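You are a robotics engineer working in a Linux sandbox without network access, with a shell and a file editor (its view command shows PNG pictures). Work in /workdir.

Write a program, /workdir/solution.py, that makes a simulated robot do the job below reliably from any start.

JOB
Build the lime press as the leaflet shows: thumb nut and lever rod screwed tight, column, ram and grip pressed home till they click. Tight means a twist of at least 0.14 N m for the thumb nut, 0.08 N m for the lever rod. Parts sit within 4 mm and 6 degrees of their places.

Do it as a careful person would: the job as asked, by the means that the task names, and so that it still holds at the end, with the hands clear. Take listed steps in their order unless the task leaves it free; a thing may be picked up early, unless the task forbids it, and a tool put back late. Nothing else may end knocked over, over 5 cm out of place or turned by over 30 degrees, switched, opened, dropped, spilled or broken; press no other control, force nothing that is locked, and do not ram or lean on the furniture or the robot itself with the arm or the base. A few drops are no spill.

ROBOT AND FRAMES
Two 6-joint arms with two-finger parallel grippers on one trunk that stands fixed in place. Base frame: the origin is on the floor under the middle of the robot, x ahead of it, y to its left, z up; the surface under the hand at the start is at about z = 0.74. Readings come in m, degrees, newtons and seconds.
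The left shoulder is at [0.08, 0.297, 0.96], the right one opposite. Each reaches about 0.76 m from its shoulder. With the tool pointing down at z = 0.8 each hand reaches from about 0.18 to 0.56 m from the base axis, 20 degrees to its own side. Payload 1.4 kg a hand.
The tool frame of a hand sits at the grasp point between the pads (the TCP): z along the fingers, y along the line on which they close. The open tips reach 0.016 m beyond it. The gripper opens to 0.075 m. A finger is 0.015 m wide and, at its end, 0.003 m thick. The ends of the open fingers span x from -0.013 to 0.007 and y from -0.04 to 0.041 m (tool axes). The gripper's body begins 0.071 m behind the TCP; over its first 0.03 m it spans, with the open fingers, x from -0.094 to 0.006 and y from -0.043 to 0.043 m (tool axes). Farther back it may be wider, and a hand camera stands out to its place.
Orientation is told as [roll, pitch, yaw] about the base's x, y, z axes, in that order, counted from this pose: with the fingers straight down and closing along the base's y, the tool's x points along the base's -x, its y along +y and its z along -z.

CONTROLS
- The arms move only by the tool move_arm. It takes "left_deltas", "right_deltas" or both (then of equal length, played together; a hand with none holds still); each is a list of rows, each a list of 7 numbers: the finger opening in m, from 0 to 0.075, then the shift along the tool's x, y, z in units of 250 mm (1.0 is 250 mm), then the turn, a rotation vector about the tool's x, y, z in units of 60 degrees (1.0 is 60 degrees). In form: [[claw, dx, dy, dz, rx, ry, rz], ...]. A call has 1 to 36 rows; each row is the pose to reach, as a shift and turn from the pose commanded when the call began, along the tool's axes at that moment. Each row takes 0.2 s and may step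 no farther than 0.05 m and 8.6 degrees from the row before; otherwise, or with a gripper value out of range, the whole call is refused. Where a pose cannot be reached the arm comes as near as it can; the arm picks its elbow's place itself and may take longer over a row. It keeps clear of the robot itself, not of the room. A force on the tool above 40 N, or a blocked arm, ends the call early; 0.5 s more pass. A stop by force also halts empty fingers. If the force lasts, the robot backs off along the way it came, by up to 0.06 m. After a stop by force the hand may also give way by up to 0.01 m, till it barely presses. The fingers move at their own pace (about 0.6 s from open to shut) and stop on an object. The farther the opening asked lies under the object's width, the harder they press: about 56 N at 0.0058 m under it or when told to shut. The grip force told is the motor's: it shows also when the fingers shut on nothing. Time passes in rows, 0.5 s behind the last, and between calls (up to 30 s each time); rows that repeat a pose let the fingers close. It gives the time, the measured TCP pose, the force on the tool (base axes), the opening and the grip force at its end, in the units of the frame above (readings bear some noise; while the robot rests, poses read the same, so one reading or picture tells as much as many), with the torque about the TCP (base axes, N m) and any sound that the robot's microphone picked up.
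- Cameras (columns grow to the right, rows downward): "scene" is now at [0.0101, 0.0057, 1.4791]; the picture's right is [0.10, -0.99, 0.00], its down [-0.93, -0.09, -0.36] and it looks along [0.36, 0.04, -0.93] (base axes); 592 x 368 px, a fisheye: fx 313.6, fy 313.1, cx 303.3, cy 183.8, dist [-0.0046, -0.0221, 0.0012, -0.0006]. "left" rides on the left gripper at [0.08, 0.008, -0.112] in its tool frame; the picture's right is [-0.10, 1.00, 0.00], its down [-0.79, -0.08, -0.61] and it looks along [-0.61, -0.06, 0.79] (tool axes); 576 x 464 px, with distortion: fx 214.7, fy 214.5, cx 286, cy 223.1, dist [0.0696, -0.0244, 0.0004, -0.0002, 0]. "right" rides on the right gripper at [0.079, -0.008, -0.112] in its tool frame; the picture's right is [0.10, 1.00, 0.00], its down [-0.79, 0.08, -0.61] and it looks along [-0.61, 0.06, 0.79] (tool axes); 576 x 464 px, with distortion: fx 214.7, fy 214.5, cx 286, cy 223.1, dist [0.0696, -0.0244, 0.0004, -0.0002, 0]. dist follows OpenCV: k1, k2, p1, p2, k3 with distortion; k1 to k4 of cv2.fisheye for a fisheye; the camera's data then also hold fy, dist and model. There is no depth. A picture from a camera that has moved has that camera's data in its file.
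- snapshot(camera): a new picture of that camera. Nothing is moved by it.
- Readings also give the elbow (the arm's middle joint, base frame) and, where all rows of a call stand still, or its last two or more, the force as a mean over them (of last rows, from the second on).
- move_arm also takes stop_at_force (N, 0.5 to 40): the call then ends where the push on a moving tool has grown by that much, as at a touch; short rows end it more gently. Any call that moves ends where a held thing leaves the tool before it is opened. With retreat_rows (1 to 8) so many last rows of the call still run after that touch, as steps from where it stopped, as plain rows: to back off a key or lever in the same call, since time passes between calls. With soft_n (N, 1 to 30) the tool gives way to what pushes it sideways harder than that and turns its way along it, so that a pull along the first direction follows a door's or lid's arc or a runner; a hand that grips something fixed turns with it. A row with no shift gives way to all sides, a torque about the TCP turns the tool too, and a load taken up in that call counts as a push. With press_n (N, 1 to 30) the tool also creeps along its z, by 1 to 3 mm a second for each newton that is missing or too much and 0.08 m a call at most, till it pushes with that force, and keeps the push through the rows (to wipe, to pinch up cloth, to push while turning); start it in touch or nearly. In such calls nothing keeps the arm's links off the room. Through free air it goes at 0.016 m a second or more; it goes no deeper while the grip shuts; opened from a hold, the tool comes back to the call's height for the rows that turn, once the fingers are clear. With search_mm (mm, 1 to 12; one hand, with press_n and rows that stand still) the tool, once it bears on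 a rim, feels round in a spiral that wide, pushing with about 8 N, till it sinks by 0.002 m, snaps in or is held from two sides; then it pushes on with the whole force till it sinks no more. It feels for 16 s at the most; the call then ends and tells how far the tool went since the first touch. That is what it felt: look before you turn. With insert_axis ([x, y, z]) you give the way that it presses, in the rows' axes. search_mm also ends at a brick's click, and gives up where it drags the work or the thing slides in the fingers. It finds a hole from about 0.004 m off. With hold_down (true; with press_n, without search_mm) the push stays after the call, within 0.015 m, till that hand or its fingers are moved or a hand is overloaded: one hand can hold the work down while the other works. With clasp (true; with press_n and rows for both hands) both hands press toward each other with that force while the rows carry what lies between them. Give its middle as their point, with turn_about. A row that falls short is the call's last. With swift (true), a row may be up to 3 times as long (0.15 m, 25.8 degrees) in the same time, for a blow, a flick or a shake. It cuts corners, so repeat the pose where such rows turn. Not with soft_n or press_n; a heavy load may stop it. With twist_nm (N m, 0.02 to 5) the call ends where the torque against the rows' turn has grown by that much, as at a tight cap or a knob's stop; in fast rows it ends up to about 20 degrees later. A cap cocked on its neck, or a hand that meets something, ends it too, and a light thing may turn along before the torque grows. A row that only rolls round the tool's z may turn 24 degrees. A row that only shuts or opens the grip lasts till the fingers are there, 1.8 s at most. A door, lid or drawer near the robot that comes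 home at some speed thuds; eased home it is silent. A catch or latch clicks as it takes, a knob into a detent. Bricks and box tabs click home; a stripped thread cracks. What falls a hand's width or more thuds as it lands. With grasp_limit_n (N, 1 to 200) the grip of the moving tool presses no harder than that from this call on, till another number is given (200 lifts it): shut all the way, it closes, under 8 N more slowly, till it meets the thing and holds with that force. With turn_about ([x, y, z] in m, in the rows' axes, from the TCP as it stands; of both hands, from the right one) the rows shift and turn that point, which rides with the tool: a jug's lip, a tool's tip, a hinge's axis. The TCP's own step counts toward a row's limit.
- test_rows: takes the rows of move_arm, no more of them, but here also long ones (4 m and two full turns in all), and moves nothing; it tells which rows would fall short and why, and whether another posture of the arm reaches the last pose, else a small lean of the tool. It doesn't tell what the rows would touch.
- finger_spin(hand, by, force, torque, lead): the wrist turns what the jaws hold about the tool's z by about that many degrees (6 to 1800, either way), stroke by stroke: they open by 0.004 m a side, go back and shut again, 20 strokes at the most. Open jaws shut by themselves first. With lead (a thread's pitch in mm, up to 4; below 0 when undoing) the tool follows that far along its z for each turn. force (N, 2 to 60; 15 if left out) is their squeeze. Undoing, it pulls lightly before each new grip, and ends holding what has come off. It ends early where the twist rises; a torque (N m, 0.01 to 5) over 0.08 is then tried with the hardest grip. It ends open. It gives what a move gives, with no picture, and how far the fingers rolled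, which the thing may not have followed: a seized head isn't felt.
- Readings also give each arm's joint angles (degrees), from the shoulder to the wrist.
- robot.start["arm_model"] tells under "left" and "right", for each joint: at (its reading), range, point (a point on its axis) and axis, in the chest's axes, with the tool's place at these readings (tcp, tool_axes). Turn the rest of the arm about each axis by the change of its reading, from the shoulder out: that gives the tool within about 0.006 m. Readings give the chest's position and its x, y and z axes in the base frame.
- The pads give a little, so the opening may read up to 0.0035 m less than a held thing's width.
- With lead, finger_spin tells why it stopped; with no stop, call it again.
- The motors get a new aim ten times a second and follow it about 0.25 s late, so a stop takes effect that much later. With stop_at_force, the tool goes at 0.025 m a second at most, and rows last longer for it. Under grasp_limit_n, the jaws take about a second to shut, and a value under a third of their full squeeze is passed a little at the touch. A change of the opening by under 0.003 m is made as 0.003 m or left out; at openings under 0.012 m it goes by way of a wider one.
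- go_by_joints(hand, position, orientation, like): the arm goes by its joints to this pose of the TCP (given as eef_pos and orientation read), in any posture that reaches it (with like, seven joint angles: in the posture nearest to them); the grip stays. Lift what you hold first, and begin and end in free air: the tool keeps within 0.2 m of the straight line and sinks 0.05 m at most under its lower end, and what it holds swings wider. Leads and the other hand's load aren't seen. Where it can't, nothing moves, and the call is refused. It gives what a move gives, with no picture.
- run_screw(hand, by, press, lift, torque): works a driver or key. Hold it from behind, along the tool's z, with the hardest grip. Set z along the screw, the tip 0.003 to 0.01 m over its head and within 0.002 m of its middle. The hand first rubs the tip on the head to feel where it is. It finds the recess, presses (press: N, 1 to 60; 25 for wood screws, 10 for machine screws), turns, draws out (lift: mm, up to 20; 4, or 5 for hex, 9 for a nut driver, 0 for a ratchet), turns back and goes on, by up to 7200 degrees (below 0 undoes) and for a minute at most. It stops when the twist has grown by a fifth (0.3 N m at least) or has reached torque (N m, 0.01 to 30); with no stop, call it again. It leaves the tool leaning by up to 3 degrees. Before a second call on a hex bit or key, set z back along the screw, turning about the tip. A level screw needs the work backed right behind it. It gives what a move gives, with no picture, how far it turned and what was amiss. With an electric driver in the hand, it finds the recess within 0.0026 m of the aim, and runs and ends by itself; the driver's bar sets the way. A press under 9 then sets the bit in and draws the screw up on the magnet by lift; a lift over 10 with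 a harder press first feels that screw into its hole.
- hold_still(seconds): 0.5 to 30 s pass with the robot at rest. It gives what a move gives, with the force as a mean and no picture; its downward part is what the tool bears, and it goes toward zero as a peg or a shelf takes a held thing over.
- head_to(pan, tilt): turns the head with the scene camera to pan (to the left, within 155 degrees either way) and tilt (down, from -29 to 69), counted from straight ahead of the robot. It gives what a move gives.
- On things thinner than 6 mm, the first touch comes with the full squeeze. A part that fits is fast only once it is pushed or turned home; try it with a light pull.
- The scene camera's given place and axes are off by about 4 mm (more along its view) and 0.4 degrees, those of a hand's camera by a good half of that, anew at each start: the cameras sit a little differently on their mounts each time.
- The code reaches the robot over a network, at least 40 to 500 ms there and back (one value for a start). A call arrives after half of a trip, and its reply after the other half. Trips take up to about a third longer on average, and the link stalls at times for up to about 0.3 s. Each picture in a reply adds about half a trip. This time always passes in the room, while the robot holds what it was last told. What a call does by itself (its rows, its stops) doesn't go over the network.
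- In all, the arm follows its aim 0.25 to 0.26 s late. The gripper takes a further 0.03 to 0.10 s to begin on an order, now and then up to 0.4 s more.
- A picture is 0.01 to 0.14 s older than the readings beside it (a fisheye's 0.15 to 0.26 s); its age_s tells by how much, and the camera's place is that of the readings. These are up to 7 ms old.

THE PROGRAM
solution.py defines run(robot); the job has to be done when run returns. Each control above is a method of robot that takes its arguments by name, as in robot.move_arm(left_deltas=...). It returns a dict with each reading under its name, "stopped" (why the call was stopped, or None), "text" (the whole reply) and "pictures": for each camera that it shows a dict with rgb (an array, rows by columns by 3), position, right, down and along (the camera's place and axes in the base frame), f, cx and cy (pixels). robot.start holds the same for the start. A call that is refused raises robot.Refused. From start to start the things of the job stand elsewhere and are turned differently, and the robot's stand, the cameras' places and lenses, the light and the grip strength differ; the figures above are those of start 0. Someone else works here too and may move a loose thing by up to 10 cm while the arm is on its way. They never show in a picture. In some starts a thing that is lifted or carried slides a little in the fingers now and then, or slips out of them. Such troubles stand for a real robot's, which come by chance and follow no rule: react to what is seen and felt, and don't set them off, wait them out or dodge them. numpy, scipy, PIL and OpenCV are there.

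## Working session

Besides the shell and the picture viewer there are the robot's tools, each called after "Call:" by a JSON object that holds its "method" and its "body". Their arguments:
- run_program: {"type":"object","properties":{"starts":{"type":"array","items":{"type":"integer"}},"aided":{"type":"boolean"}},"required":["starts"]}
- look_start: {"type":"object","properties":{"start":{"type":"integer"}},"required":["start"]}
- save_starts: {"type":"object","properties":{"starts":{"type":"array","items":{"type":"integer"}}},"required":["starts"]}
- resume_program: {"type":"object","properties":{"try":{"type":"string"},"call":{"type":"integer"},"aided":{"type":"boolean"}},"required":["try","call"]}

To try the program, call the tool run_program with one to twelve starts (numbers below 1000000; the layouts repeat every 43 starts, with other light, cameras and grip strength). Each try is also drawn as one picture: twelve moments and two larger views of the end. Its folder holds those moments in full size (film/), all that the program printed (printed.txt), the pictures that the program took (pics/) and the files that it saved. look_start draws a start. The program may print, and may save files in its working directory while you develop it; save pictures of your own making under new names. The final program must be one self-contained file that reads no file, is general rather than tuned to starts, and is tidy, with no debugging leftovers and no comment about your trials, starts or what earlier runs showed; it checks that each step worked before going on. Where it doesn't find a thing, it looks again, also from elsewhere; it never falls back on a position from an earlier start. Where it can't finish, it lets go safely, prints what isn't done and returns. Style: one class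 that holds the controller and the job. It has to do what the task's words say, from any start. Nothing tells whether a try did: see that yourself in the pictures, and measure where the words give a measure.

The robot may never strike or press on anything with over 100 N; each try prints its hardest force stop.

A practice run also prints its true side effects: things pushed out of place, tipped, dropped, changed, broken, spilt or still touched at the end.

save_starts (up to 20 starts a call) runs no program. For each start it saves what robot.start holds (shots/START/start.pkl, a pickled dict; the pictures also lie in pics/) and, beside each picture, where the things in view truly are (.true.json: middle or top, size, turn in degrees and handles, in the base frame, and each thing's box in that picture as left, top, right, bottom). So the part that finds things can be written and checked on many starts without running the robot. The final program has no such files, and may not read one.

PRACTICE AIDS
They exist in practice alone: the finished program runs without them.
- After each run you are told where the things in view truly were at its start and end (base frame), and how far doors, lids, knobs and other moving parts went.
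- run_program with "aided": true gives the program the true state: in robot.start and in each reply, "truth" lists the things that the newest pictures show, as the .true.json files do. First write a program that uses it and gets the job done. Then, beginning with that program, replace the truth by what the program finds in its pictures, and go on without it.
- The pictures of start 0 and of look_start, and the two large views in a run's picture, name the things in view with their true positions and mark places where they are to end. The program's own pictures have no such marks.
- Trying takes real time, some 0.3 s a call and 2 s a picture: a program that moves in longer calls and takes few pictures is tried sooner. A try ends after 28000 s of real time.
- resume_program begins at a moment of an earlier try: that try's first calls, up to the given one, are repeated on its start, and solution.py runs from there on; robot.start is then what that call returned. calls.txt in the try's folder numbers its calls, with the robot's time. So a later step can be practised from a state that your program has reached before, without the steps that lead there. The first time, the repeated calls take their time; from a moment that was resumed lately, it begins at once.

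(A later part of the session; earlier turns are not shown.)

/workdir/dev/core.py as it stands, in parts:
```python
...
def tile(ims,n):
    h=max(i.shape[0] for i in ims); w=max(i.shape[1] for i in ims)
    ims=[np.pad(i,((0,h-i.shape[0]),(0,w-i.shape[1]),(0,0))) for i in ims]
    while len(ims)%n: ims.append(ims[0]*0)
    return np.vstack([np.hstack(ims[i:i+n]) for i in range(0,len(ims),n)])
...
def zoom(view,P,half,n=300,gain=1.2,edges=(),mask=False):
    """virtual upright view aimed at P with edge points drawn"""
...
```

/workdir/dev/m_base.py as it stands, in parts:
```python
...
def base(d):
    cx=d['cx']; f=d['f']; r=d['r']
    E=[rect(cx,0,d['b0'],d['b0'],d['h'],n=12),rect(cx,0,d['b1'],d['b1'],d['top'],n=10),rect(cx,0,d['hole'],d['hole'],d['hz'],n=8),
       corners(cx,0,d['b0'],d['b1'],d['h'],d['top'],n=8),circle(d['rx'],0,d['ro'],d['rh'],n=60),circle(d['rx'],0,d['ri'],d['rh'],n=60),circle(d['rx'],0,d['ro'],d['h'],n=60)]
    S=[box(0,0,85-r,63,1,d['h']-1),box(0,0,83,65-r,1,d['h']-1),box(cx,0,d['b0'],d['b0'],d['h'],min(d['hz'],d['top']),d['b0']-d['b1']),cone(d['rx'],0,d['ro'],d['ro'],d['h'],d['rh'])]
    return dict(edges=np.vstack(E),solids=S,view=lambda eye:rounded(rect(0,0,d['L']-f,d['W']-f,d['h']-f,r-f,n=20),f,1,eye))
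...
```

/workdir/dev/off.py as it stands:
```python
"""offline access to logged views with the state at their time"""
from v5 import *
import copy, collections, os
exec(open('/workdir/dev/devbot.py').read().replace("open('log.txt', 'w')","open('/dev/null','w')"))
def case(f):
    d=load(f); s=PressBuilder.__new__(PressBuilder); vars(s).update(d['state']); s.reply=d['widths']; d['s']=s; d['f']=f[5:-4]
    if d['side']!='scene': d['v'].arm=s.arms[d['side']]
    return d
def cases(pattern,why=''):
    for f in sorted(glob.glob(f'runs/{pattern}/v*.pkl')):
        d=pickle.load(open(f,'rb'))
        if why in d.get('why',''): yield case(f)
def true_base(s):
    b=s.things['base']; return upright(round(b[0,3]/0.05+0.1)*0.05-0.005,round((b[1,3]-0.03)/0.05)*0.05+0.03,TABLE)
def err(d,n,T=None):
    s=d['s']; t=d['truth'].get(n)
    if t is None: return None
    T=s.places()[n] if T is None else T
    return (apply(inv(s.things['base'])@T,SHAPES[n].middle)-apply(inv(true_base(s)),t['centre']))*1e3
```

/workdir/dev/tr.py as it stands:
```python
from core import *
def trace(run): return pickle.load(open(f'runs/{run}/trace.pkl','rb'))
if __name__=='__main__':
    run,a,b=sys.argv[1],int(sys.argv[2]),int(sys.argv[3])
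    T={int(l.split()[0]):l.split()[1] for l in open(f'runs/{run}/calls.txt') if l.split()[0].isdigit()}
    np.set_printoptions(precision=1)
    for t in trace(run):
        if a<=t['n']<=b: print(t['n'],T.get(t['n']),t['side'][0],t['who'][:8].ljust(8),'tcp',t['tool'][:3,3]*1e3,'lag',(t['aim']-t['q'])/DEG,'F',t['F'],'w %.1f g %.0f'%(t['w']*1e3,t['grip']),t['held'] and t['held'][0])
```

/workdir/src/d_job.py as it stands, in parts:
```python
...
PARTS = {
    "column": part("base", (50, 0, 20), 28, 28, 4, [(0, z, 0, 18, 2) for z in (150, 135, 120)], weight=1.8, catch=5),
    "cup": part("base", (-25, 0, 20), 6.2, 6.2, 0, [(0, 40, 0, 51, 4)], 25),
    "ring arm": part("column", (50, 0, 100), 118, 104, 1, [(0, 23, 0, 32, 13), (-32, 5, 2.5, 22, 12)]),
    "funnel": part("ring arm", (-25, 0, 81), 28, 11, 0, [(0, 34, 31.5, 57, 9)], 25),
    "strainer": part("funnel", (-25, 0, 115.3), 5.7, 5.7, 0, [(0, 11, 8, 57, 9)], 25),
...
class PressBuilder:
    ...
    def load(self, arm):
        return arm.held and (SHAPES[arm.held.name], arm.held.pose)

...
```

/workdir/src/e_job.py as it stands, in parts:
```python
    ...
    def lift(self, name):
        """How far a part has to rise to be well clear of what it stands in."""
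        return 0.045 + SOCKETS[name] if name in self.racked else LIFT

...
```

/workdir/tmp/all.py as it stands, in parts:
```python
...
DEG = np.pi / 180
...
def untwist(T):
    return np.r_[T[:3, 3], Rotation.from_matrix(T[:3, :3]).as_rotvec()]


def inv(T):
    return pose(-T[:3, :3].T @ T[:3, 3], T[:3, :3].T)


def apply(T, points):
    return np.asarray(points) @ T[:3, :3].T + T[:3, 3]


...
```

```bash
cd /workdir && grep -n "left the tool" -B6 -A16 runs/026_start5/log.txt | cut -c1-220; python3 dev/tr.py 026_start5 256 271; grep -A12 "state nutin" runs/026_start3/log.txt | cut -c1-200 | tail -3;  grep -B8 -A10 "lost the nut" runs/026_start3/log.txt | cut -c1-200
```

```text
24-== state cupin 109 t 258.6
25-   lowered 109 [-1.1 -0.1 -0.2 0.2 0.0 0.0] F [-2.1, -3.2, 1.5] w 0.0524 [-1.0 0.0 0.0] yaw 156 tilt 0
26-   seated cup True [-1.3 -0.1 -0.3 0.2 0.3 0.0] true [-1.0 0.0 0.0] yaw 156 tilt 0 P61/283 cu62/128 P59/277 cu62/157
27-== state cup 114 t 262.6
28---- ring arm  left (0, 25, 90) score 3.4 stop [505.5 161.0 740.0 0.0 0.0 -20.7] cpu 1.3 t 262.6
29-   part 117 ring arm error [0.4 1.3 -0.0] -> [1.2 1.6 -0.0] ring arm~0.67
30:   >> 127 ['stopped in row 6 (left hand): the held thing left the tool; the commanded pose is now the measured one']
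31:!!! trouble 128 the left arm fell short: stopped in row 6 (left hand): the held thing left the tool; the commanded pose is now the measured one
32-== state trouble 128 t 289.6
33-   search ring arm 130 {'name': 'ring arm', 'centre': [0.495, 0.172, 0.757], 'size': [0.066, 0.124, 0.034], 'yaw': 105.0, 'tilt': 0, 'foot_top_z': [0.74, 0.774], 'n': 130}
34-== state search 130 t 292.0
35-   found [0.5 1.2 0.0] tilt 0 {'name': 'ring arm', 'centre': [0.495, 0.172, 0.757], 'size': [0.066, 0.124, 0.034], 'yaw': 105.0, 'tilt': 0, 'foot_top_z': [0.74, 0.774], 'n': 140}
36---- ring arm  left (0, 25, 90) score 3.4 stop [494.9 144.6 740.0 0.0 0.0 -45.2] cpu 1.2 t 327.8
37-   part 142 ring arm error [0.5 1.2 0.0] -> [1.3 0.8 0.0] ring arm~0.67
38---- ring arm  left (1, 45, 0) score 4.9 stop None cpu 0.1 t 368.3
39-   part 157 ring arm error [0.8 1.7 0.0] -> [1.6 1.5 -0.0] ring arm~0.57
40-   load 171  est [-0.4 -2.4 122.9 0.3 0.1 -0.9] true [-1.0 -1.0 123.0] yaw -1 tilt 0 P62/290 ri53/258 P57/238 ri56/392
41-   probe 178 [-1.0 0.4 98.9 0.4 0.5 -1.0] F [-1.1, 0.1, -0.1] w 0.0213
42-   stir 179 [-0.9 -0.4 87.1 0.6 1.0 -1.0] F [3.3, -4.6, 0.1] w 0.0213
43-== state ring armin 179 t 417.4
44-   lowered 182 [0.3 -0.0 -0.9 0.2 0.1 -1.0] F [-0.6, -0.8, 1.9] w 0.0213 [0.0 1.0 0.0] yaw -1 tilt 0
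45-   seated ring arm True [-0.4 -0.1 -0.0 0.2 -0.9 -0.2] true [0.0 0.0 -1.0] yaw 0 tilt 1 P61/206 ri55/359 P61/151 ri62/314
46-== state ring arm 187 t 426.3
47---- funnel  right (0, 25, 0) score 4.6 stop None cpu 0.3 t 426.3
256 551.4 l travel   tcp [ 202.4  560.6 1041.9] lag [ 0.3 -0.7  0.6 -0.1  0.3  0.2] F [1.0, 1.1, 1.3] w 73.7 g 0 None
258 561.4 r travel   tcp [ 551.7 -319.   845.8] lag [ 0.7  0.5  0.4 -0.3  0.5  0.9] F [-3.0, -0.5, 1.1] w 39.4 g 0 None
260 562.8 r slide    tcp [ 549.4 -314.4  830.5] lag [ 0.7  0.3  0.9 -0.2  0.3  0.6] F [-5.0, -0.4, 0.6] w 39.4 g 0 None
261 564.5 r slide    tcp [ 549.3 -312.5  789.4] lag [ 0.5  0.6  1.1 -0.8 -0.7  0.3] F [0.4, -0.2, 1.6] w 39.4 g 0 None
262 565.4 r grasp    tcp [ 548.1 -313.2  783.6] lag [ 0.5  0.1  1.2 -0.9  0.2  0.3] F [2.1, 0.2, -0.7] w 39.4 g 0 None
263 566.2 r grasp    tcp [ 549.  -313.3  784.1] lag [ 0.5 -1.1  1.2 -0.8  0.2  0.4] F [2.5, 0.2, -1.2] w 39.4 g 0 None
264 567.0 r grasp    tcp [ 548.7 -313.8  784. ] lag [ 0.5 -1.3  1.1  0.   0.2  0.4] F [2.0, 0.2, -2.1] w 39.4 g 0 None
265 567.8 r grasp    tcp [ 547.5 -313.8  784. ] lag [ 0.5 -1.5  1.1 -0.2  0.2  0.4] F [0.9, 0.4, -1.5] w 39.4 g 0 None
266 568.6 r grasp    tcp [ 550.2 -314.   786.7] lag [ 0.5 -1.6  1.3 -0.9  0.2  0.4] F [1.5, 0.0, -1.9] w 39.4 g 0 None
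267 570.5 r grasp    tcp [ 551.2 -314.1  788.2] lag [ 0.5 -1.3  1.1 -0.6  0.1  0.3] F [2.4, -0.7, -0.9] w 0.3 g 0 None
268 571.7 r grasp    tcp [ 551.2 -314.2  788.3] lag [ 0.5 -1.3  1.1 -0.6  0.1  0.4] F [1.6, 1.1, -1.0] w 39.4 g 0 None
269 573.7 r slide    tcp [ 550.2 -317.4  838.9] lag [-0.1 -1.9  1.1 -0.2 -0.5  0. ] F [-0.6, 0.8, -1.5] w 39.4 g 0 None
270 580.8 r travel   tcp [ 549.7 -322.3  841.2] lag [-0.2 -1.5  1.7 -1.  -0.6 -0.3] F [2.7, -0.7, -0.7] w 39.4 g 0 None
   load 625  est [0.2 0.8 62.2 0.7 -2.5 0.1] true [-2.0 0.0 62.5] yaw 15 tilt 3 P49/261 ra61/98 ge48/255 P44/286 ra62/88 ge45/313
   probe 631 [-1.4 0.7 48.9 0.5 -1.1 0.1] F [-2.2, -0.6, -0.2] w 0.0169
   stir 632 [-1.8 1.9 43.7 0.5 -0.9 -0.0] F [4.4, -1.3, 1.0] w 0.0169
   swing -25 h 2.7 [-0.1 0.8 3.1 -0.1 -0.3 -25.4] M 0.03 w 0.0257 [0.0 0.0 3.3] yaw 29 tilt 0
   swing -25 h 2.3 [0.1 0.9 2.0 -0.2 -0.1 -25.1] M 0.02 w 0.026 [0.0 0.0 2.3] yaw -57 tilt 0
   swing -25 h 2.0 [0.5 0.8 1.4 -0.2 0.2 -25.3] M 0.02 w 0.0268 [0.0 0.0 2.3] yaw 217 tilt 0
   swing -25 h 1.7 [5.5 1.4 0.7 0.1 -1.0 -25.4] M 0.08 w 0.0255 [0.0 0.0 2.3] yaw 117 tilt 0
   swing -25 h 1.4 [1.1 0.9 0.9 0.1 -0.1 -25.3] M 0.02 w 0.0255 [0.0 0.0 1.3] yaw 27 tilt 0
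   swing -25 h 1.0 [0.8 0.9 0.9 -0.1 -0.1 -25.2] M 0.02 w 0.026 [0.0 0.0 1.3] yaw -60 tilt 0
   swing -25 h 0.7 [0.3 1.3 0.8 -0.2 -0.3 -25.5] M 0.05 w 0.0265 [0.0 0.0 1.3] yaw 215 tilt 0
   swing -25 h 0.4 [3.9 1.2 0.5 0.0 -0.9 -25.2] M 0.03 w 0.0255 [0.0 0.0 0.3] yaw 117 tilt 0
!!! trouble 581 the fingers lost the nut
== state trouble 581 t 1236.8
   load 584 touch est [0.9 2.7 0.6 -0.2 -0.3 59.8] true [0.0 0.0 0.3] yaw 112 tilt 0 P45/438 nu52/72 P48/251 nu54/56
== state nutin 584 t 1238.0
   lowered 584 [0.9 2.7 0.6 -0.2 -0.3 59.8] F [6.1, 5.5, 4.5] w 0.0278 [0.0 0.0 0.3] yaw 112 tilt 0
   swing -25 h 8.0 [0.4 0.7 1.0 -0.9 0.5 -24.7] M 0.18 w 0.027 [0.0 0.0 0.3] yaw 53 tilt 0
   swing 3 h 8.0 [-0.0 0.9 6.1 -0.3 -0.1 2.2] M 0.02 w 0.0252 [0.0 0.0 0.3] yaw 53 tilt 0
   swing 1 h 8.0 [0.0 0.8 6.1 -0.3 -0.1 1.1] M 0.12 w 0.025 [0.0 0.0 0.3] yaw 53 tilt 0
   swing -1 h 8.0 [-0.3 0.8 6.3 -0.5 -0.1 -0.2] M 0.35 w 0.025 [0.0 0.0 0.3] yaw 53 tilt 0
   seated nut True [-0.8 0.8 0.4 -1.5 0.9 -0.2] true [0.0 0.0 0.3] yaw 53 tilt 0 P47/231 nu54/105 P44/256 nu47/101
== state nut 601 t 1255.2
```

```bash
cd /workdir && export OMP_NUM_THREADS=1 OPENBLAS_NUM_THREADS=1 && cat dev/v5.py | head -20; python3 - <<'E'
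import sys; sys.path.insert(0,'dev')
from off import *
for d in cases('026_start5'):
    if int(d['f'][-4:])>200: print(d['f'],d['why'],d['truth'].get('dome',{}).get('centre'))
E
```

```text
from core import *
def load(f):
    d=pickle.load(open(f,'rb')); v=Record(**d['view']); r,g,b=cv2.split(cv2.GaussianBlur(v.rgb.astype(np.float32),(0,0),0.5)); v.tones=np.dstack([(r+g+b)/3,1.5*(g-r),r-b]); d['v']=v; return d
if __name__=='__main__':
    ims=[]
    for f,h in (('runs/013_start0/v0187.pkl','left'),('runs/011_start0/'+sorted(x for x in __import__('os').listdir('runs/011_start0') if x[0]=='v')[-1],'right')):
        d=load(f); T,w,held=d['arms'][h]; P=apply(T,(-0.03,0,-0.05))
        E=[]
        for z in (-64,-71): E.append(np.vstack([line((-96,-44,z),(6,-44,z)),line((-96,44,z),(6,44,z)),line((-96,-44,z),(-96,44,z)),line((6,-44,z),(6,44,z))])[:,:3]*MM)
        ims.append(zoom(d['v'],P,0.13,560,1.8,[apply(T,e) for e in E]))
    cv2.imwrite('tmp/a.png',tile(ims,2))
026_start5/v0202 sight_load pictures [0.55, -0.318, 0.76]
026_start5/v0203 sight_load pictures [0.55, -0.318, 0.76]
026_start5/v0216 sight_load pictures [0.55, -0.318, 0.76]
026_start5/v0217 sight_load pictures [0.55, -0.318, 0.76]
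026_start5/v0218 lower tell [0.55, -0.318, 0.76]
026_start5/v0221 is_seated pictures [0.55, -0.318, 0.76]
026_start5/v0222 is_seated pictures [0.55, -0.318, 0.76]
026_start5/v0225 sight_part sight_part [0.55, -0.318, 0.76]
026_start5/v0232 take raise_load [0.55, -0.318, 0.76]
026_start5/v0234 fit_in bring [0.55, -0.318, 0.76]
026_start5/v0238 sight_load pictures [0.55, -0.318, 0.76]
026_start5/v0239 sight_load pictures [0.55, -0.318, 0.76]
026_start5/v0249 sight_load pictures [0.55, -0.318, 0.76]
026_start5/v0250 sight_load pictures [0.55, -0.318, 0.76]
026_start5/v0251 lower tell [0.55, -0.318, 0.76]
026_start5/v0254 is_seated pictures [0.55, -0.318, 0.76]
026_start5/v0255 is_seated pictures [0.55, -0.318, 0.76]
026_start5/v0259 sight_part sight_part [0.55, -0.318, 0.76]
026_start5/v0271 sight_part sight_part [0.497, -0.4, 0.76]
026_start5/v0272 <module> run [0.497, -0.4, 0.76]
```

```bash
cd /workdir
ls tmp/*.png | head -50; ls runs/002_start0 runs/003_start0 | head -60
```

```text
tmp/a.png
tmp/b.png
tmp/m0.png
tmp/m12.png
tmp/m18.png
tmp/m6.png
runs/002_start0:
calls.txt
film
film.png
l0.pkl
l1.pkl
l10.pkl
l11.pkl
l12.pkl
l2.pkl
l3.pkl
l4.pkl
l5.pkl
l6.pkl
l7.pkl
l8.pkl
l9.pkl
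pics
printed.txt
solution.py

runs/003_start0:
base0.pkl
base1.pkl
base2.pkl
base3.pkl
calls.txt
dome0.pkl
dome1.pkl
film
film.png
gear0.pkl
gear1.pkl
gear2.pkl
gear3.pkl
grip0.pkl
grip1.pkl
hold1.pkl
hold2.pkl
hold3.pkl
hold4.pkl
hold5.pkl
juice0.pkl
juice1.pkl
nut1.pkl
pics
printed.txt
ring0.pkl
ring1.pkl
ring2.pkl
ring3.pkl
scene.pkl
solution.py
spacer0.pkl
spacer1.pkl
strainer0.pkl
strainer1.pkl
```

```bash
cd /workdir && export OMP_NUM_THREADS=1 OPENBLAS_NUM_THREADS=1 && ls runs/002_start0/pics | head -30; python3 - <<'E'
import sys; sys.path.insert(0,'dev')
from off import *
ims=[]
fs=sorted(glob.glob('runs/026_start0/v07*.pkl'))[-6:]
for f in fs:
    d=case(f); print(f,d['why'],d['side'])
for f in fs[-3:-1]:
    d=case(f); s=d['s']; ims.append(zoom(d['v'],apply(s.things['base'],(0,-0.01,0.2)),0.09,500,1.6))
ps=sorted(glob.glob('runs/002_start0/pics/*.png'))
cv2.imwrite('tmp/a.png',tile(ims,2))
cv2.imwrite('tmp/b.png',tile([cv2.resize(cv2.imread(p),None,fx=.5,fy=.5) for p in ps],5))
E
```

```text
000_left.json
000_left.png
000_right.json
000_right.png
000_scene.json
000_scene.png
002_left.json
002_left.png
004_left.json
004_left.png
007_left.json
007_left.png
009_left.json
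009_left.png
012_left.json
012_left.png
014_left.json
014_left.png
016_left.json
016_left.png
019_left.json
019_left.png
021_left.json
021_left.png
023_left.json
023_left.png
026_left.json
026_left.png
028_left.json
028_left.png
runs/026_start0/v0742.pkl sight_load pictures right
runs/026_start0/v0743.pkl sight_load pictures left
runs/026_start0/v0759.pkl lower tell left
runs/026_start0/v0767.pkl is_seated pictures right
runs/026_start0/v0768.pkl is_seated pictures left
runs/026_start0/v0771.pkl <module> run scene
```

View /workdir/tmp/a.png

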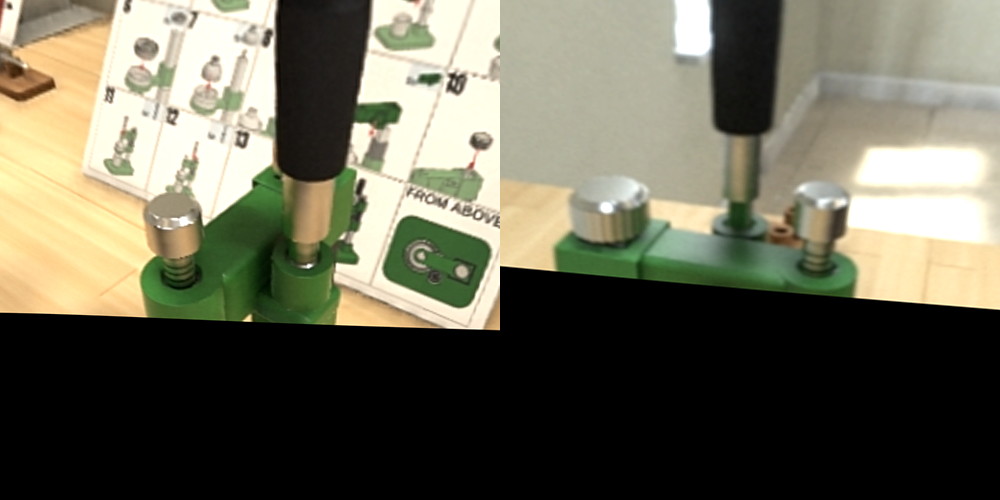

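View /workdir/tmp/b.png

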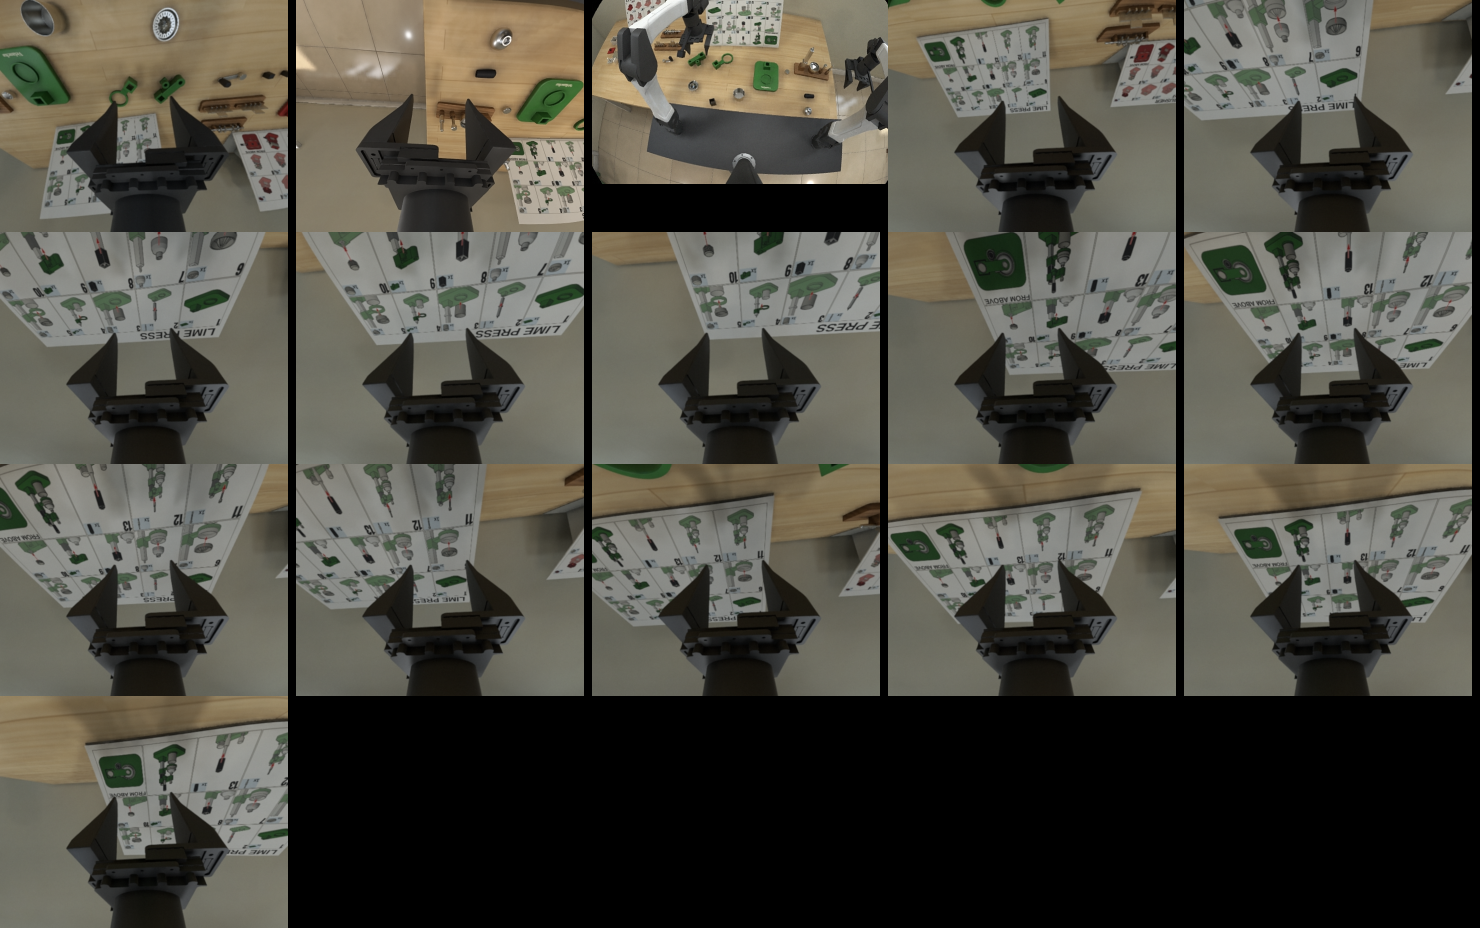

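```bash
cd /workdir && python3 - <<'E'
import cv2,numpy as np
a=cv2.imread('runs/002_start0/pics/019_left.png')[:170,:440]; b=cv2.imread('runs/002_start0/pics/016_left.png')[:170,100:540]
im=np.vstack([cv2.resize(np.clip(x[::-1,::-1]*1.5,0,255).astype(np.uint8),None,fx=2.6,fy=2.6,interpolation=cv2.INTER_CUBIC) for x in (a,b)])
cv2.imwrite('tmp/a.png',im)
E
```

```text
(no output)
```

View /workdir/tmp/a.png

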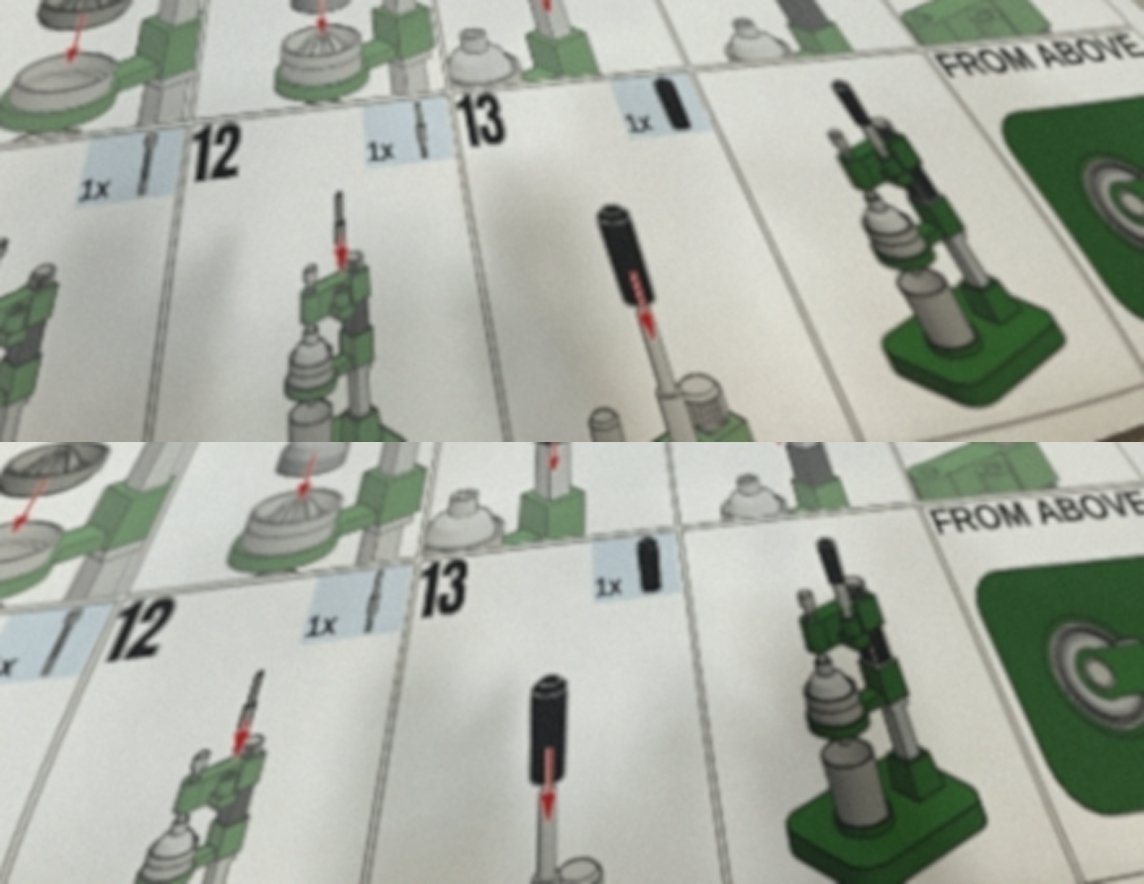

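```bash
cd /workdir && export OMP_NUM_THREADS=1 OPENBLAS_NUM_THREADS=1 && grep swing runs/026_start2/log.txt | cut -c1-120 | head -20; grep swing runs/026_start1/log.txt | cut -c1-120 | sed -n '15,30p'; grep swing runs/026_start3/log.txt | cut -c1-120 | tail -12; python3 dev/tr.py 026_start2 426 435
```

```text
   swing -40 h 8.1 [-0.9 -0.7 7.7 0.2 0.2 -39.7] M -0.00 w 0.0254 [0.0 0.0 8.3] yaw -61 tilt 0
   swing -40 h 7.6 [-1.3 -0.2 5.5 0.2 0.7 -39.7] M 0.03 w 0.0256 [0.0 0.0 7.3] yaw 162 tilt 0
   swing -40 h 7.1 [-1.0 -0.6 4.8 0.3 0.4 -39.6] M 0.00 w 0.0256 [0.0 0.0 7.3] yaw 26 tilt 0
   swing -40 h 6.5 [-1.3 -0.4 4.8 0.3 0.6 -39.6] M 0.07 w 0.0256 [0.0 0.0 6.3] yaw 252 tilt 0
   swing -40 h 6.0 [-1.8 -0.1 4.5 0.4 0.6 -39.2] M 0.00 w 0.0256 [0.0 0.0 6.3] yaw 118 tilt 0
   swing -40 h 5.5 [-1.6 0.1 3.8 0.3 0.5 -39.7] M 0.02 w 0.0256 [0.0 0.0 5.3] yaw -18 tilt 0
   swing -40 h 4.9 [-1.3 -0.3 2.9 0.3 0.3 -39.5] M 0.03 w 0.0256 [0.0 0.0 5.3] yaw 207 tilt 0
   swing -40 h 4.4 [-0.7 -0.8 2.9 0.2 0.3 -39.7] M -0.03 w 0.0256 [0.0 0.0 4.3] yaw 71 tilt 0
   swing -40 h 3.8 [-1.9 0.1 2.9 0.2 0.8 -39.6] M -0.03 w 0.0256 [0.0 0.0 4.3] yaw -63 tilt 0
   swing -40 h 3.3 [-2.2 0.2 2.0 0.3 0.8 -39.4] M 0.00 w 0.0256 [0.0 0.0 3.3] yaw 162 tilt 0
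   swing -40 h 2.8 [-2.1 0.5 0.4 0.6 0.8 -39.6] M 0.03 w 0.0256 [0.0 0.0 3.3] yaw 28 tilt 0
   swing -40 h 2.2 [-1.4 -0.1 0.3 0.4 1.0 -39.4] M 0.05 w 0.0256 [0.0 0.0 2.3] yaw 252 tilt 0
   swing -40 h 1.7 [-2.0 0.3 0.3 0.5 0.8 -39.3] M 0.03 w 0.0256 [0.0 0.0 2.3] yaw 117 tilt 0
   swing -40 h 1.2 [-1.5 0.2 0.5 0.4 0.8 -39.1] M 0.02 w 0.0256 [0.0 0.0 2.3] yaw -18 tilt 0
   swing -40 h 0.6 [-1.7 0.7 -0.0 0.3 0.8 -39.8] M 0.07 w 0.0256 [0.0 0.0 1.3] yaw 208 tilt 0
   swing -40 h 0.1 [-1.7 0.2 -0.1 0.5 0.8 -39.6] M 0.03 w 0.0256 [0.0 0.0 1.3] yaw 73 tilt 0
   swing -40 h 0.0 [2.9 -3.2 0.4 0.1 -0.3 -40.3] M 0.08 w 0.0256 [0.0 0.0 0.3] yaw -20 tilt 0
   swing -100 h 0.0 [-0.4 6.0 0.6 0.3 1.8 -98.3] M 0.23 w 0.0254 [0.0 0.0 0.3] yaw -31 tilt 0
   swing -72 h 0.0 [-0.3 -0.1 1.4 -0.6 0.1 -71.0] M 0.17 w 0.0267 [0.0 0.0 0.3] yaw -32 tilt 0
   swing -74 h 0.0 [-0.2 -0.1 1.2 -0.6 0.3 -73.1] M 0.20 w 0.0267 [0.0 0.0 0.3] yaw -34 tilt 0
   swing -76 h 0.0 [-0.4 -0.1 1.4 -0.5 0.5 -74.7] M 0.23 w 0.0267 [0.0 0.0 0.3] yaw -36 tilt 0
   swing -78 h 0.0 [-0.4 -0.0 1.6 -0.4 0.8 -76.5] M 0.35 w 0.0269 [0.0 0.0 0.3] yaw -37 tilt 0
   swing -50 h 8.1 [3.6 -1.4 10.5 1.3 -2.0 -49.3] M 0.00 w 0.0154 [-2.0 -1.0 7.0] yaw -50 tilt 2
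   swing -50 h 7.7 [7.2 -1.9 6.5 1.5 -2.3 -50.0] M -0.04 w 0.0152 [-2.0 -1.0 7.0] yaw 209 tilt 2
   swing -50 h 7.3 [7.0 -1.7 7.0 1.7 -2.0 -49.7] M 0.03 w 0.0152 [-2.0 -1.0 6.0] yaw 110 tilt 2
   swing -50 h 7.0 [7.1 -1.6 3.1 1.2 -1.9 -49.6] M -0.00 w 0.015 [-2.0 -1.0 6.0] yaw 10 tilt 2
   swing -50 h 6.6 [5.9 -1.4 4.8 1.5 -1.9 -49.3] M 0.07 w 0.0152 [-2.0 -1.0 6.0] yaw -89 tilt 2
   swing -50 h 6.2 [6.4 -1.7 0.3 1.1 -1.8 -49.9] M 0.07 w 0.0152 [-2.0 -1.0 5.0] yaw 170 tilt 2
   swing -50 h 5.8 [7.9 -1.7 4.2 1.4 -2.2 -49.9] M 0.02 w 0.0152 [-2.0 -1.0 5.0] yaw 71 tilt 2
   swing -50 h 5.4 [5.5 -0.9 6.1 0.9 -2.3 -48.9] M 0.14 w 0.0152 [-1.0 -0.0 5.0] yaw -2 tilt 1
   swing -22 h 5.4 [1.5 -0.2 4.8 0.5 -1.6 -20.7] M 0.18 w 0.015 [-2.0 1.0 5.0] yaw -2 tilt 1
   swing -50 h 7.6 [-0.6 -0.5 4.8 0.7 -1.2 -50.1] M -0.04 w 0.0153 [-1.0 -0.0 7.0] yaw 165 tilt 2
   swing -50 h 7.4 [-0.8 0.0 3.9 0.7 -1.2 -50.1] M -0.03 w 0.0153 [-2.0 -0.0 7.0] yaw 100 tilt 2
   swing -50 h 7.1 [-0.6 0.4 4.2 0.6 -1.4 -50.0] M -0.03 w 0.0151 [-2.0 -0.0 6.0] yaw 36 tilt 2
   swing -50 h 6.9 [-0.9 -0.3 4.1 0.5 -1.3 -50.1] M 0.00 w 0.0153 [-2.0 -0.0 6.0] yaw -29 tilt 2
   swing -50 h 6.6 [-0.2 0.3 4.3 0.8 -1.4 -50.0] M -0.06 w 0.0151 [-2.0 -0.0 6.0] yaw 266 tilt 2
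   swing -50 h 6.4 [-0.6 0.0 3.2 0.7 -1.0 -49.9] M 0.03 w 0.0153 [-2.0 -1.0 6.0] yaw 201 tilt 2
   swing -50 h 6.1 [-0.8 0.0 3.5 0.5 -1.3 -50.0] M -0.04 w 0.0153 [-1.0 -0.0 5.0] yaw 137 tilt 2
   swing -50 h 5.9 [-0.6 -0.4 3.9 0.7 -1.2 -50.0] M -0.04 w 0.0151 [-1.0 -0.0 5.0] yaw 72 tilt 2
   swing -50 h 5.6 [-0.6 0.8 3.3 0.7 -1.3 -49.7] M 0.05 w 0.0153 [-2.0 -0.0 5.0] yaw 8 tilt 2
   swing -50 h 5.4 [-0.5 1.6 4.1 0.9 -1.0 -49.3] M 0.10 w 0.0151 [-1.0 1.0 5.0] yaw -17 tilt 1
   swing -22 h 5.4 [-0.2 0.0 3.7 -0.0 -1.5 -21.6] M 0.06 w 0.0148 [-2.0 1.0 5.0] yaw -16 tilt 1
   swing -24 h 5.4 [-0.9 -0.3 4.1 -0.1 -1.0 -22.9] M 0.20 w 0.0148 [-2.0 1.0 6.0] yaw -18 tilt 1
426 891.4 r regrip   tcp [486.3 -62.4 963.8] lag [ 0.4  0.8  0.2 -0.7  0.5  0.4] F [-5.7, -3.8, -0.2] w 39.4 g 0 nut
427 896.5 r swing    tcp [495.6 -70.9 962.1] lag [-0.3  1.3 -1.5  1.2  0.  -0.6] F [-7.4, -1.3, -1.6] w 38.3 g 0 nut
428 898.3 r regrip   tcp [497.5 -71.  963.6] lag [-0.1  1.3 -1.2  1.3  0.2  0.1] F [-0.5, 0.2, 0.3] w 25.6 g 23 nut
429 904.0 r swing    tcp [492.5 -63.  963.5] lag [ 0.6  1.  -0.5  1.  -0.2  0.3] F [-3.1, -4.6, 0.8] w 25.6 g 21 nut
431 905.4 r regrip   tcp [491.6 -64.  963.7] lag [ 0.6  1.  -0.4  0.6 -0.5  0.3] F [-0.3, -1.6, 1.6] w 39.6 g 0 nut
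432 910.6 r swing    tcp [495.9 -71.3 962.1] lag [-0.2  1.2 -1.4  1.1  0.  -0.4] F [-10.4, -1.9, -3.3] w 38.7 g 0 nut
433 912.4 r regrip   tcp [497.9 -71.1 963.5] lag [-0.2  1.  -0.8  1.1  0.  -0.3] F [2.7, 0.1, 2.2] w 26.3 g 22 nut
435 917.3 r swing    tcp [506.8 -63.6 973.8] lag [-0.1  0.  -0.  -0.  -0.1 -0. ] F [-0.1, -0.3, -0.3] w 0.0 g 45 nut
```

```bash
cd /workdir && export OMP_NUM_THREADS=1 OPENBLAS_NUM_THREADS=1 && python3 - <<'E'
import sys; sys.path.insert(0,'dev')
from tr import *
np.set_printoptions(precision=1)
for run,a,b in (('026_start1',468,492),('026_start3',566,584)):
  st=pickle.load(open(sorted(glob.glob(f'runs/{run}/state_nutin*'))[0],'rb')); base=st['things']['base']
  for t in trace(run):
    if a<=t['n']<=b and t['held']:
        n=t['held'][0]; e=untwist(inv(base@PARTS[n].seat)@t['tool']@t['held'][1])*np.array([1e3]*3+[57.3]*3)
        print(t['n'],t['who'][:6].ljust(6),e,'q',t['q']/DEG,'lag',(t['aim']-t['q'])/DEG,'F',t['F'],'w %.1f'%(t['w']*1e3))
  print(t['bias']/DEG,t['friction']/DEG)
E
```

```text
468 slide  [ 1.1 -0.9 11.   0.5 -1.9  0.5] q [48.7 36.3 62.1 49.4  1.4  4.8] lag [ 0.4 -0.2  0.9 -0.8  0.3  0.1] F [1.7, 1.0, 3.2] w 15.4
469 slide  [ 1.2 -1.  10.1  0.4 -1.8  0.5] q [48.7 36.4 62.1 49.5  1.4  4.8] lag [-0.2  1.8  1.4  0.3 -0.5  0.1] F [-0.8, 1.2, 5.3] w 15.4
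470 slide  [ 1.2 -1.   9.7  0.3 -1.8  0.5] q [48.7 36.6 61.9 49.6  1.4  4.8] lag [-0.2  2.2  1.9  0.9 -0.5  0.3] F [-0.7, 0.8, 6.9] w 15.4
472 swing  [  3.4  -1.1  10.4   1.3  -1.9 -49.3] q [54.2 52.3 32.6 77.1 28.5 55.7] lag [ 0.5  1.1 -0.3  0.5 -0.1  0.8] F [-3.0, -6.3, -1.8] w 15.4
474 regrip [  3.6  -1.4  10.5   1.3  -2.  -49.3] q [54.2 52.2 32.7 77.  28.6 55.7] lag [ 0.5  1.2 -0.5  0.6 -0.2  0.8] F [-0.8, -3.3, 0.1] w 28.3
475 swing  [ 1.2  1.3  8.  -0.1 -2.1 50.2] q [ 43.3  50.8  35.6  72.7 -26.4 -44.2] lag [-0.4  1.3 -1.5  1.1 -0.4 -0.6] F [-8.6, -6.5, -3.9] w 28.3
476 regrip [-0.1  1.3  7.4 -0.1 -1.7 50.5] q [ 43.3  51.7  34.1  73.9 -26.7 -44.6] lag [-0.4  0.5 -0.  -0.1 -0.1 -0.3] F [5.2, 4.4, 4.7] w 15.0
477 swing  [  7.1  -1.6   6.1   1.5  -2.3 -50. ] q [54.  52.2 33.9 75.8 29.  56.2] lag [ 0.7  1.1 -1.4  1.6 -0.6  0.3] F [-2.9, -8.3, 0.3] w 15.2
479 regrip [  2.8  -1.7   5.4   0.8  -1.9 -49.6] q [54.2 52.8 32.6 77.3 28.7 56.2] lag [ 0.5  0.5 -0.1  0.1 -0.3  0.3] F [-2.6, -4.9, -2.2] w 28.2
480 swing  [ 2.4  2.2 10.8  0.  -2.6 50.2] q [ 43.3  50.9  34.9  73.  -26.4 -44.3] lag [-0.3  1.2 -0.6  0.7 -0.4 -0.5] F [-2.9, -2.0, -0.7] w 28.2
481 regrip [ 1.5  0.6  7.5 -0.3 -2.  50.3] q [ 43.3  51.4  34.5  73.6 -26.3 -44.5] lag [-0.3  1.  -0.2  0.5  0.3 -0.3] F [-1.8, -0.7, 0.2] w 28.2
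482 regrip [ 0.5  0.3  7.5 -0.3 -1.7 50.4] q [ 43.3  51.7  33.9  74.2 -26.5 -44.5] lag [-0.3  0.7  0.4 -0.1  0.4 -0.3] F [-4.7, -3.2, 1.0] w 15.2
483 swing  [  7.   -1.8   7.    1.7  -2.  -49.8] q [53.8 51.7 34.6 75.3 28.6 55.9] lag [ 0.9  1.6 -1.9  2.  -0.2  0.6] F [-2.1, -6.4, 0.3] w 15.2
485 regrip [  0.3   0.4   4.1   0.9  -1.7 -49.3] q [54.5 52.4 33.7 76.5 28.6 56.2] lag [ 0.2  0.8 -1.   0.7 -0.2  0.3] F [-3.1, -5.5, -2.7] w 28.2
486 swing  [ 1.8  2.4 10.9 -0.2 -2.5 50.3] q [ 43.4  51.2  34.2  73.5 -26.2 -44.4] lag [-0.5  0.8  0.3  0.1 -0.6 -0.5] F [1.6, 1.7, 2.0] w 28.2
487 regrip [ 0.7 -0.7  4.2 -0.7 -1.5 50.1] q [ 43.3  51.5  34.9  73.5 -26.1 -44.3] lag [-0.5  0.9 -0.4  0.4 -0.1 -0.6] F [-7.1, -6.1, -3.9] w 28.2
488 regrip [ 2.2  0.1  7.  -0.4 -1.8 50.3] q [ 43.2  51.9  33.7  74.1 -26.4 -44.6] lag [-0.3 -0.6  0.7 -0.9 -0.3 -0.4] F [-5.0, -3.6, -3.0] w 28.2
489 regrip [ 0.5  0.9  4.1  0.1 -1.6 50.6] q [ 43.2  51.3  35.6  72.9 -26.9 -44.7] lag [-0.3 -0.1 -1.1  0.3  0.2 -0.3] F [-2.7, -3.1, 0.6] w 15.2
490 swing  [  7.1  -1.3   3.3   1.3  -1.8 -49.6] q [53.8 52.4 33.9 75.5 28.4 55.6] lag [ 0.9  0.7 -1.   1.6 -0.   0.9] F [-1.4, -6.1, 0.4] w 15.0
492 regrip [  2.    1.1   3.4   1.   -1.8 -49.3] q [54.4 52.5 33.7 76.2 28.5 56.1] lag [ 0.3  0.6 -0.7  0.9 -0.2  0.4] F [-3.1, -4.8, -3.2] w 28.2
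[ 0.  -0.1  0.3 -0.1  0.1 -0. ] [0.2 0.6 0.6 0.2 0.2 0.4]
566 regrip [-1.2  1.   1.3  0.1  0.2 59.7] q [ 42.1  51.2  40.8  54.1 -30.3 -36.6] lag [-0.4  0.8 -0.5  0.4 -0.3 -0.2] F [-5.9, -4.0, 0.1] w 26.0
567 swing  [  0.5   0.6   1.   -0.1  -0.1 -25.2] q [55.5 52.3 38.2 56.7 33.3 42.7] lag [ 0.5  1.2 -1.1  1.5  0.1  0.7] F [-2.8, -6.2, -0.3] w 26.0
569 regrip [  0.6   0.6   1.5  -0.1  -0.2 -25.1] q [55.5 52.4 37.9 56.9 33.3 42.6] lag [ 0.5  1.1 -0.8  1.3  0.1  0.8] F [-0.1, 0.0, 0.4] w 39.0
570 swing  [ 0.2  0.3  1.1 -0.2  0.4 59.4] q [ 42.1  51.7  39.7  54.8 -30.  -36.5] lag [-0.3  0.2  0.7 -0.4 -0.5 -0.3] F [-8.4, -7.3, -2.9] w 38.2
571 regrip [-0.6  0.4  1.4  0.   0.4 59.5] q [ 42.1  51.6  39.8  54.8 -30.2 -36.5] lag [-0.3  0.3  0.6 -0.4 -0.3 -0.3] F [0.6, 1.5, 1.9] w 26.8
572 swing  [  0.2   1.1   0.9  -0.2  -0.3 -25.5] q [55.7 52.8 37.1 57.5 33.7 43.1] lag [ 0.4  0.6  0.1  0.7 -0.3  0.4] F [-3.5, -7.6, 0.3] w 26.5
574 regrip [  0.4   1.1   1.4  -0.1  -0.4 -25.5] q [55.7 52.7 37.3 57.3 33.8 43.1] lag [ 0.4  0.8 -0.1  0.8 -0.3  0.4] F [-0.3, 0.5, -0.4] w 38.5
575 swing  [-2.1  0.3  1.1  0.1  0.3 59.3] q [ 42.2  50.4  42.2  53.2 -30.1 -36.1] lag [-0.4  1.5 -1.7  1.1 -0.5 -0.7] F [-6.5, -4.7, -1.8] w 38.5
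576 regrip [ 1.3  2.6  0.4 -0.1 -0.9 60. ] q [ 42.2  50.9  41.7  52.8 -30.1 -37. ] lag [-0.4  1.  -1.1  1.5 -0.5  0.2] F [-5.0, -3.6, -2.7] w 27.8
577 swing  [  3.9   1.1   0.5   0.1  -0.8 -25.2] q [55.4 52.2 38.8 55.5 33.7 42.3] lag [ 0.6  1.2 -1.3  2.5 -0.3  1.2] F [-1.6, -6.0, -0.1] w 25.5
579 regrip [  4.    1.    0.9   0.1  -1.  -25.2] q [55.5 52.2 38.7 55.5 33.9 42.2] lag [ 0.6  1.2 -1.3  2.5 -0.4  1.2] F [-2.5, -3.4, -1.5] w 38.5
580 swing  [-1.2  1.8  0.5  0.2  0.2 59.4] q [ 42.2  51.   41.3  53.5 -30.2 -36.1] lag [-0.4  0.8 -0.6  0.7 -0.4 -0.7] F [-1.9, -1.4, 0.5] w 38.5
581 regrip [-1.3  2.1 -0.   0.3  0.4 59.5] q [ 42.2  51.3  40.8  53.8 -30.3 -36.1] lag [-0.4  0.5 -0.1  0.4 -0.2 -0.7] F [4.1, 4.2, 3.7] w 31.7
582 recove [ 0.9  3.4  1.1  0.1 -0.6 60.1] q [ 42.2  51.6  40.2  53.7 -30.3 -37. ] lag [-0.4  0.3  0.4  0.4 -0.2  0.2] F [6.1, 5.5, 4.5] w 27.8
[-0.1 -0.2  0.4  0.2 -0.3 -0.3] [0.1 0.5 0.6 0.4 0.2 0.1]
```

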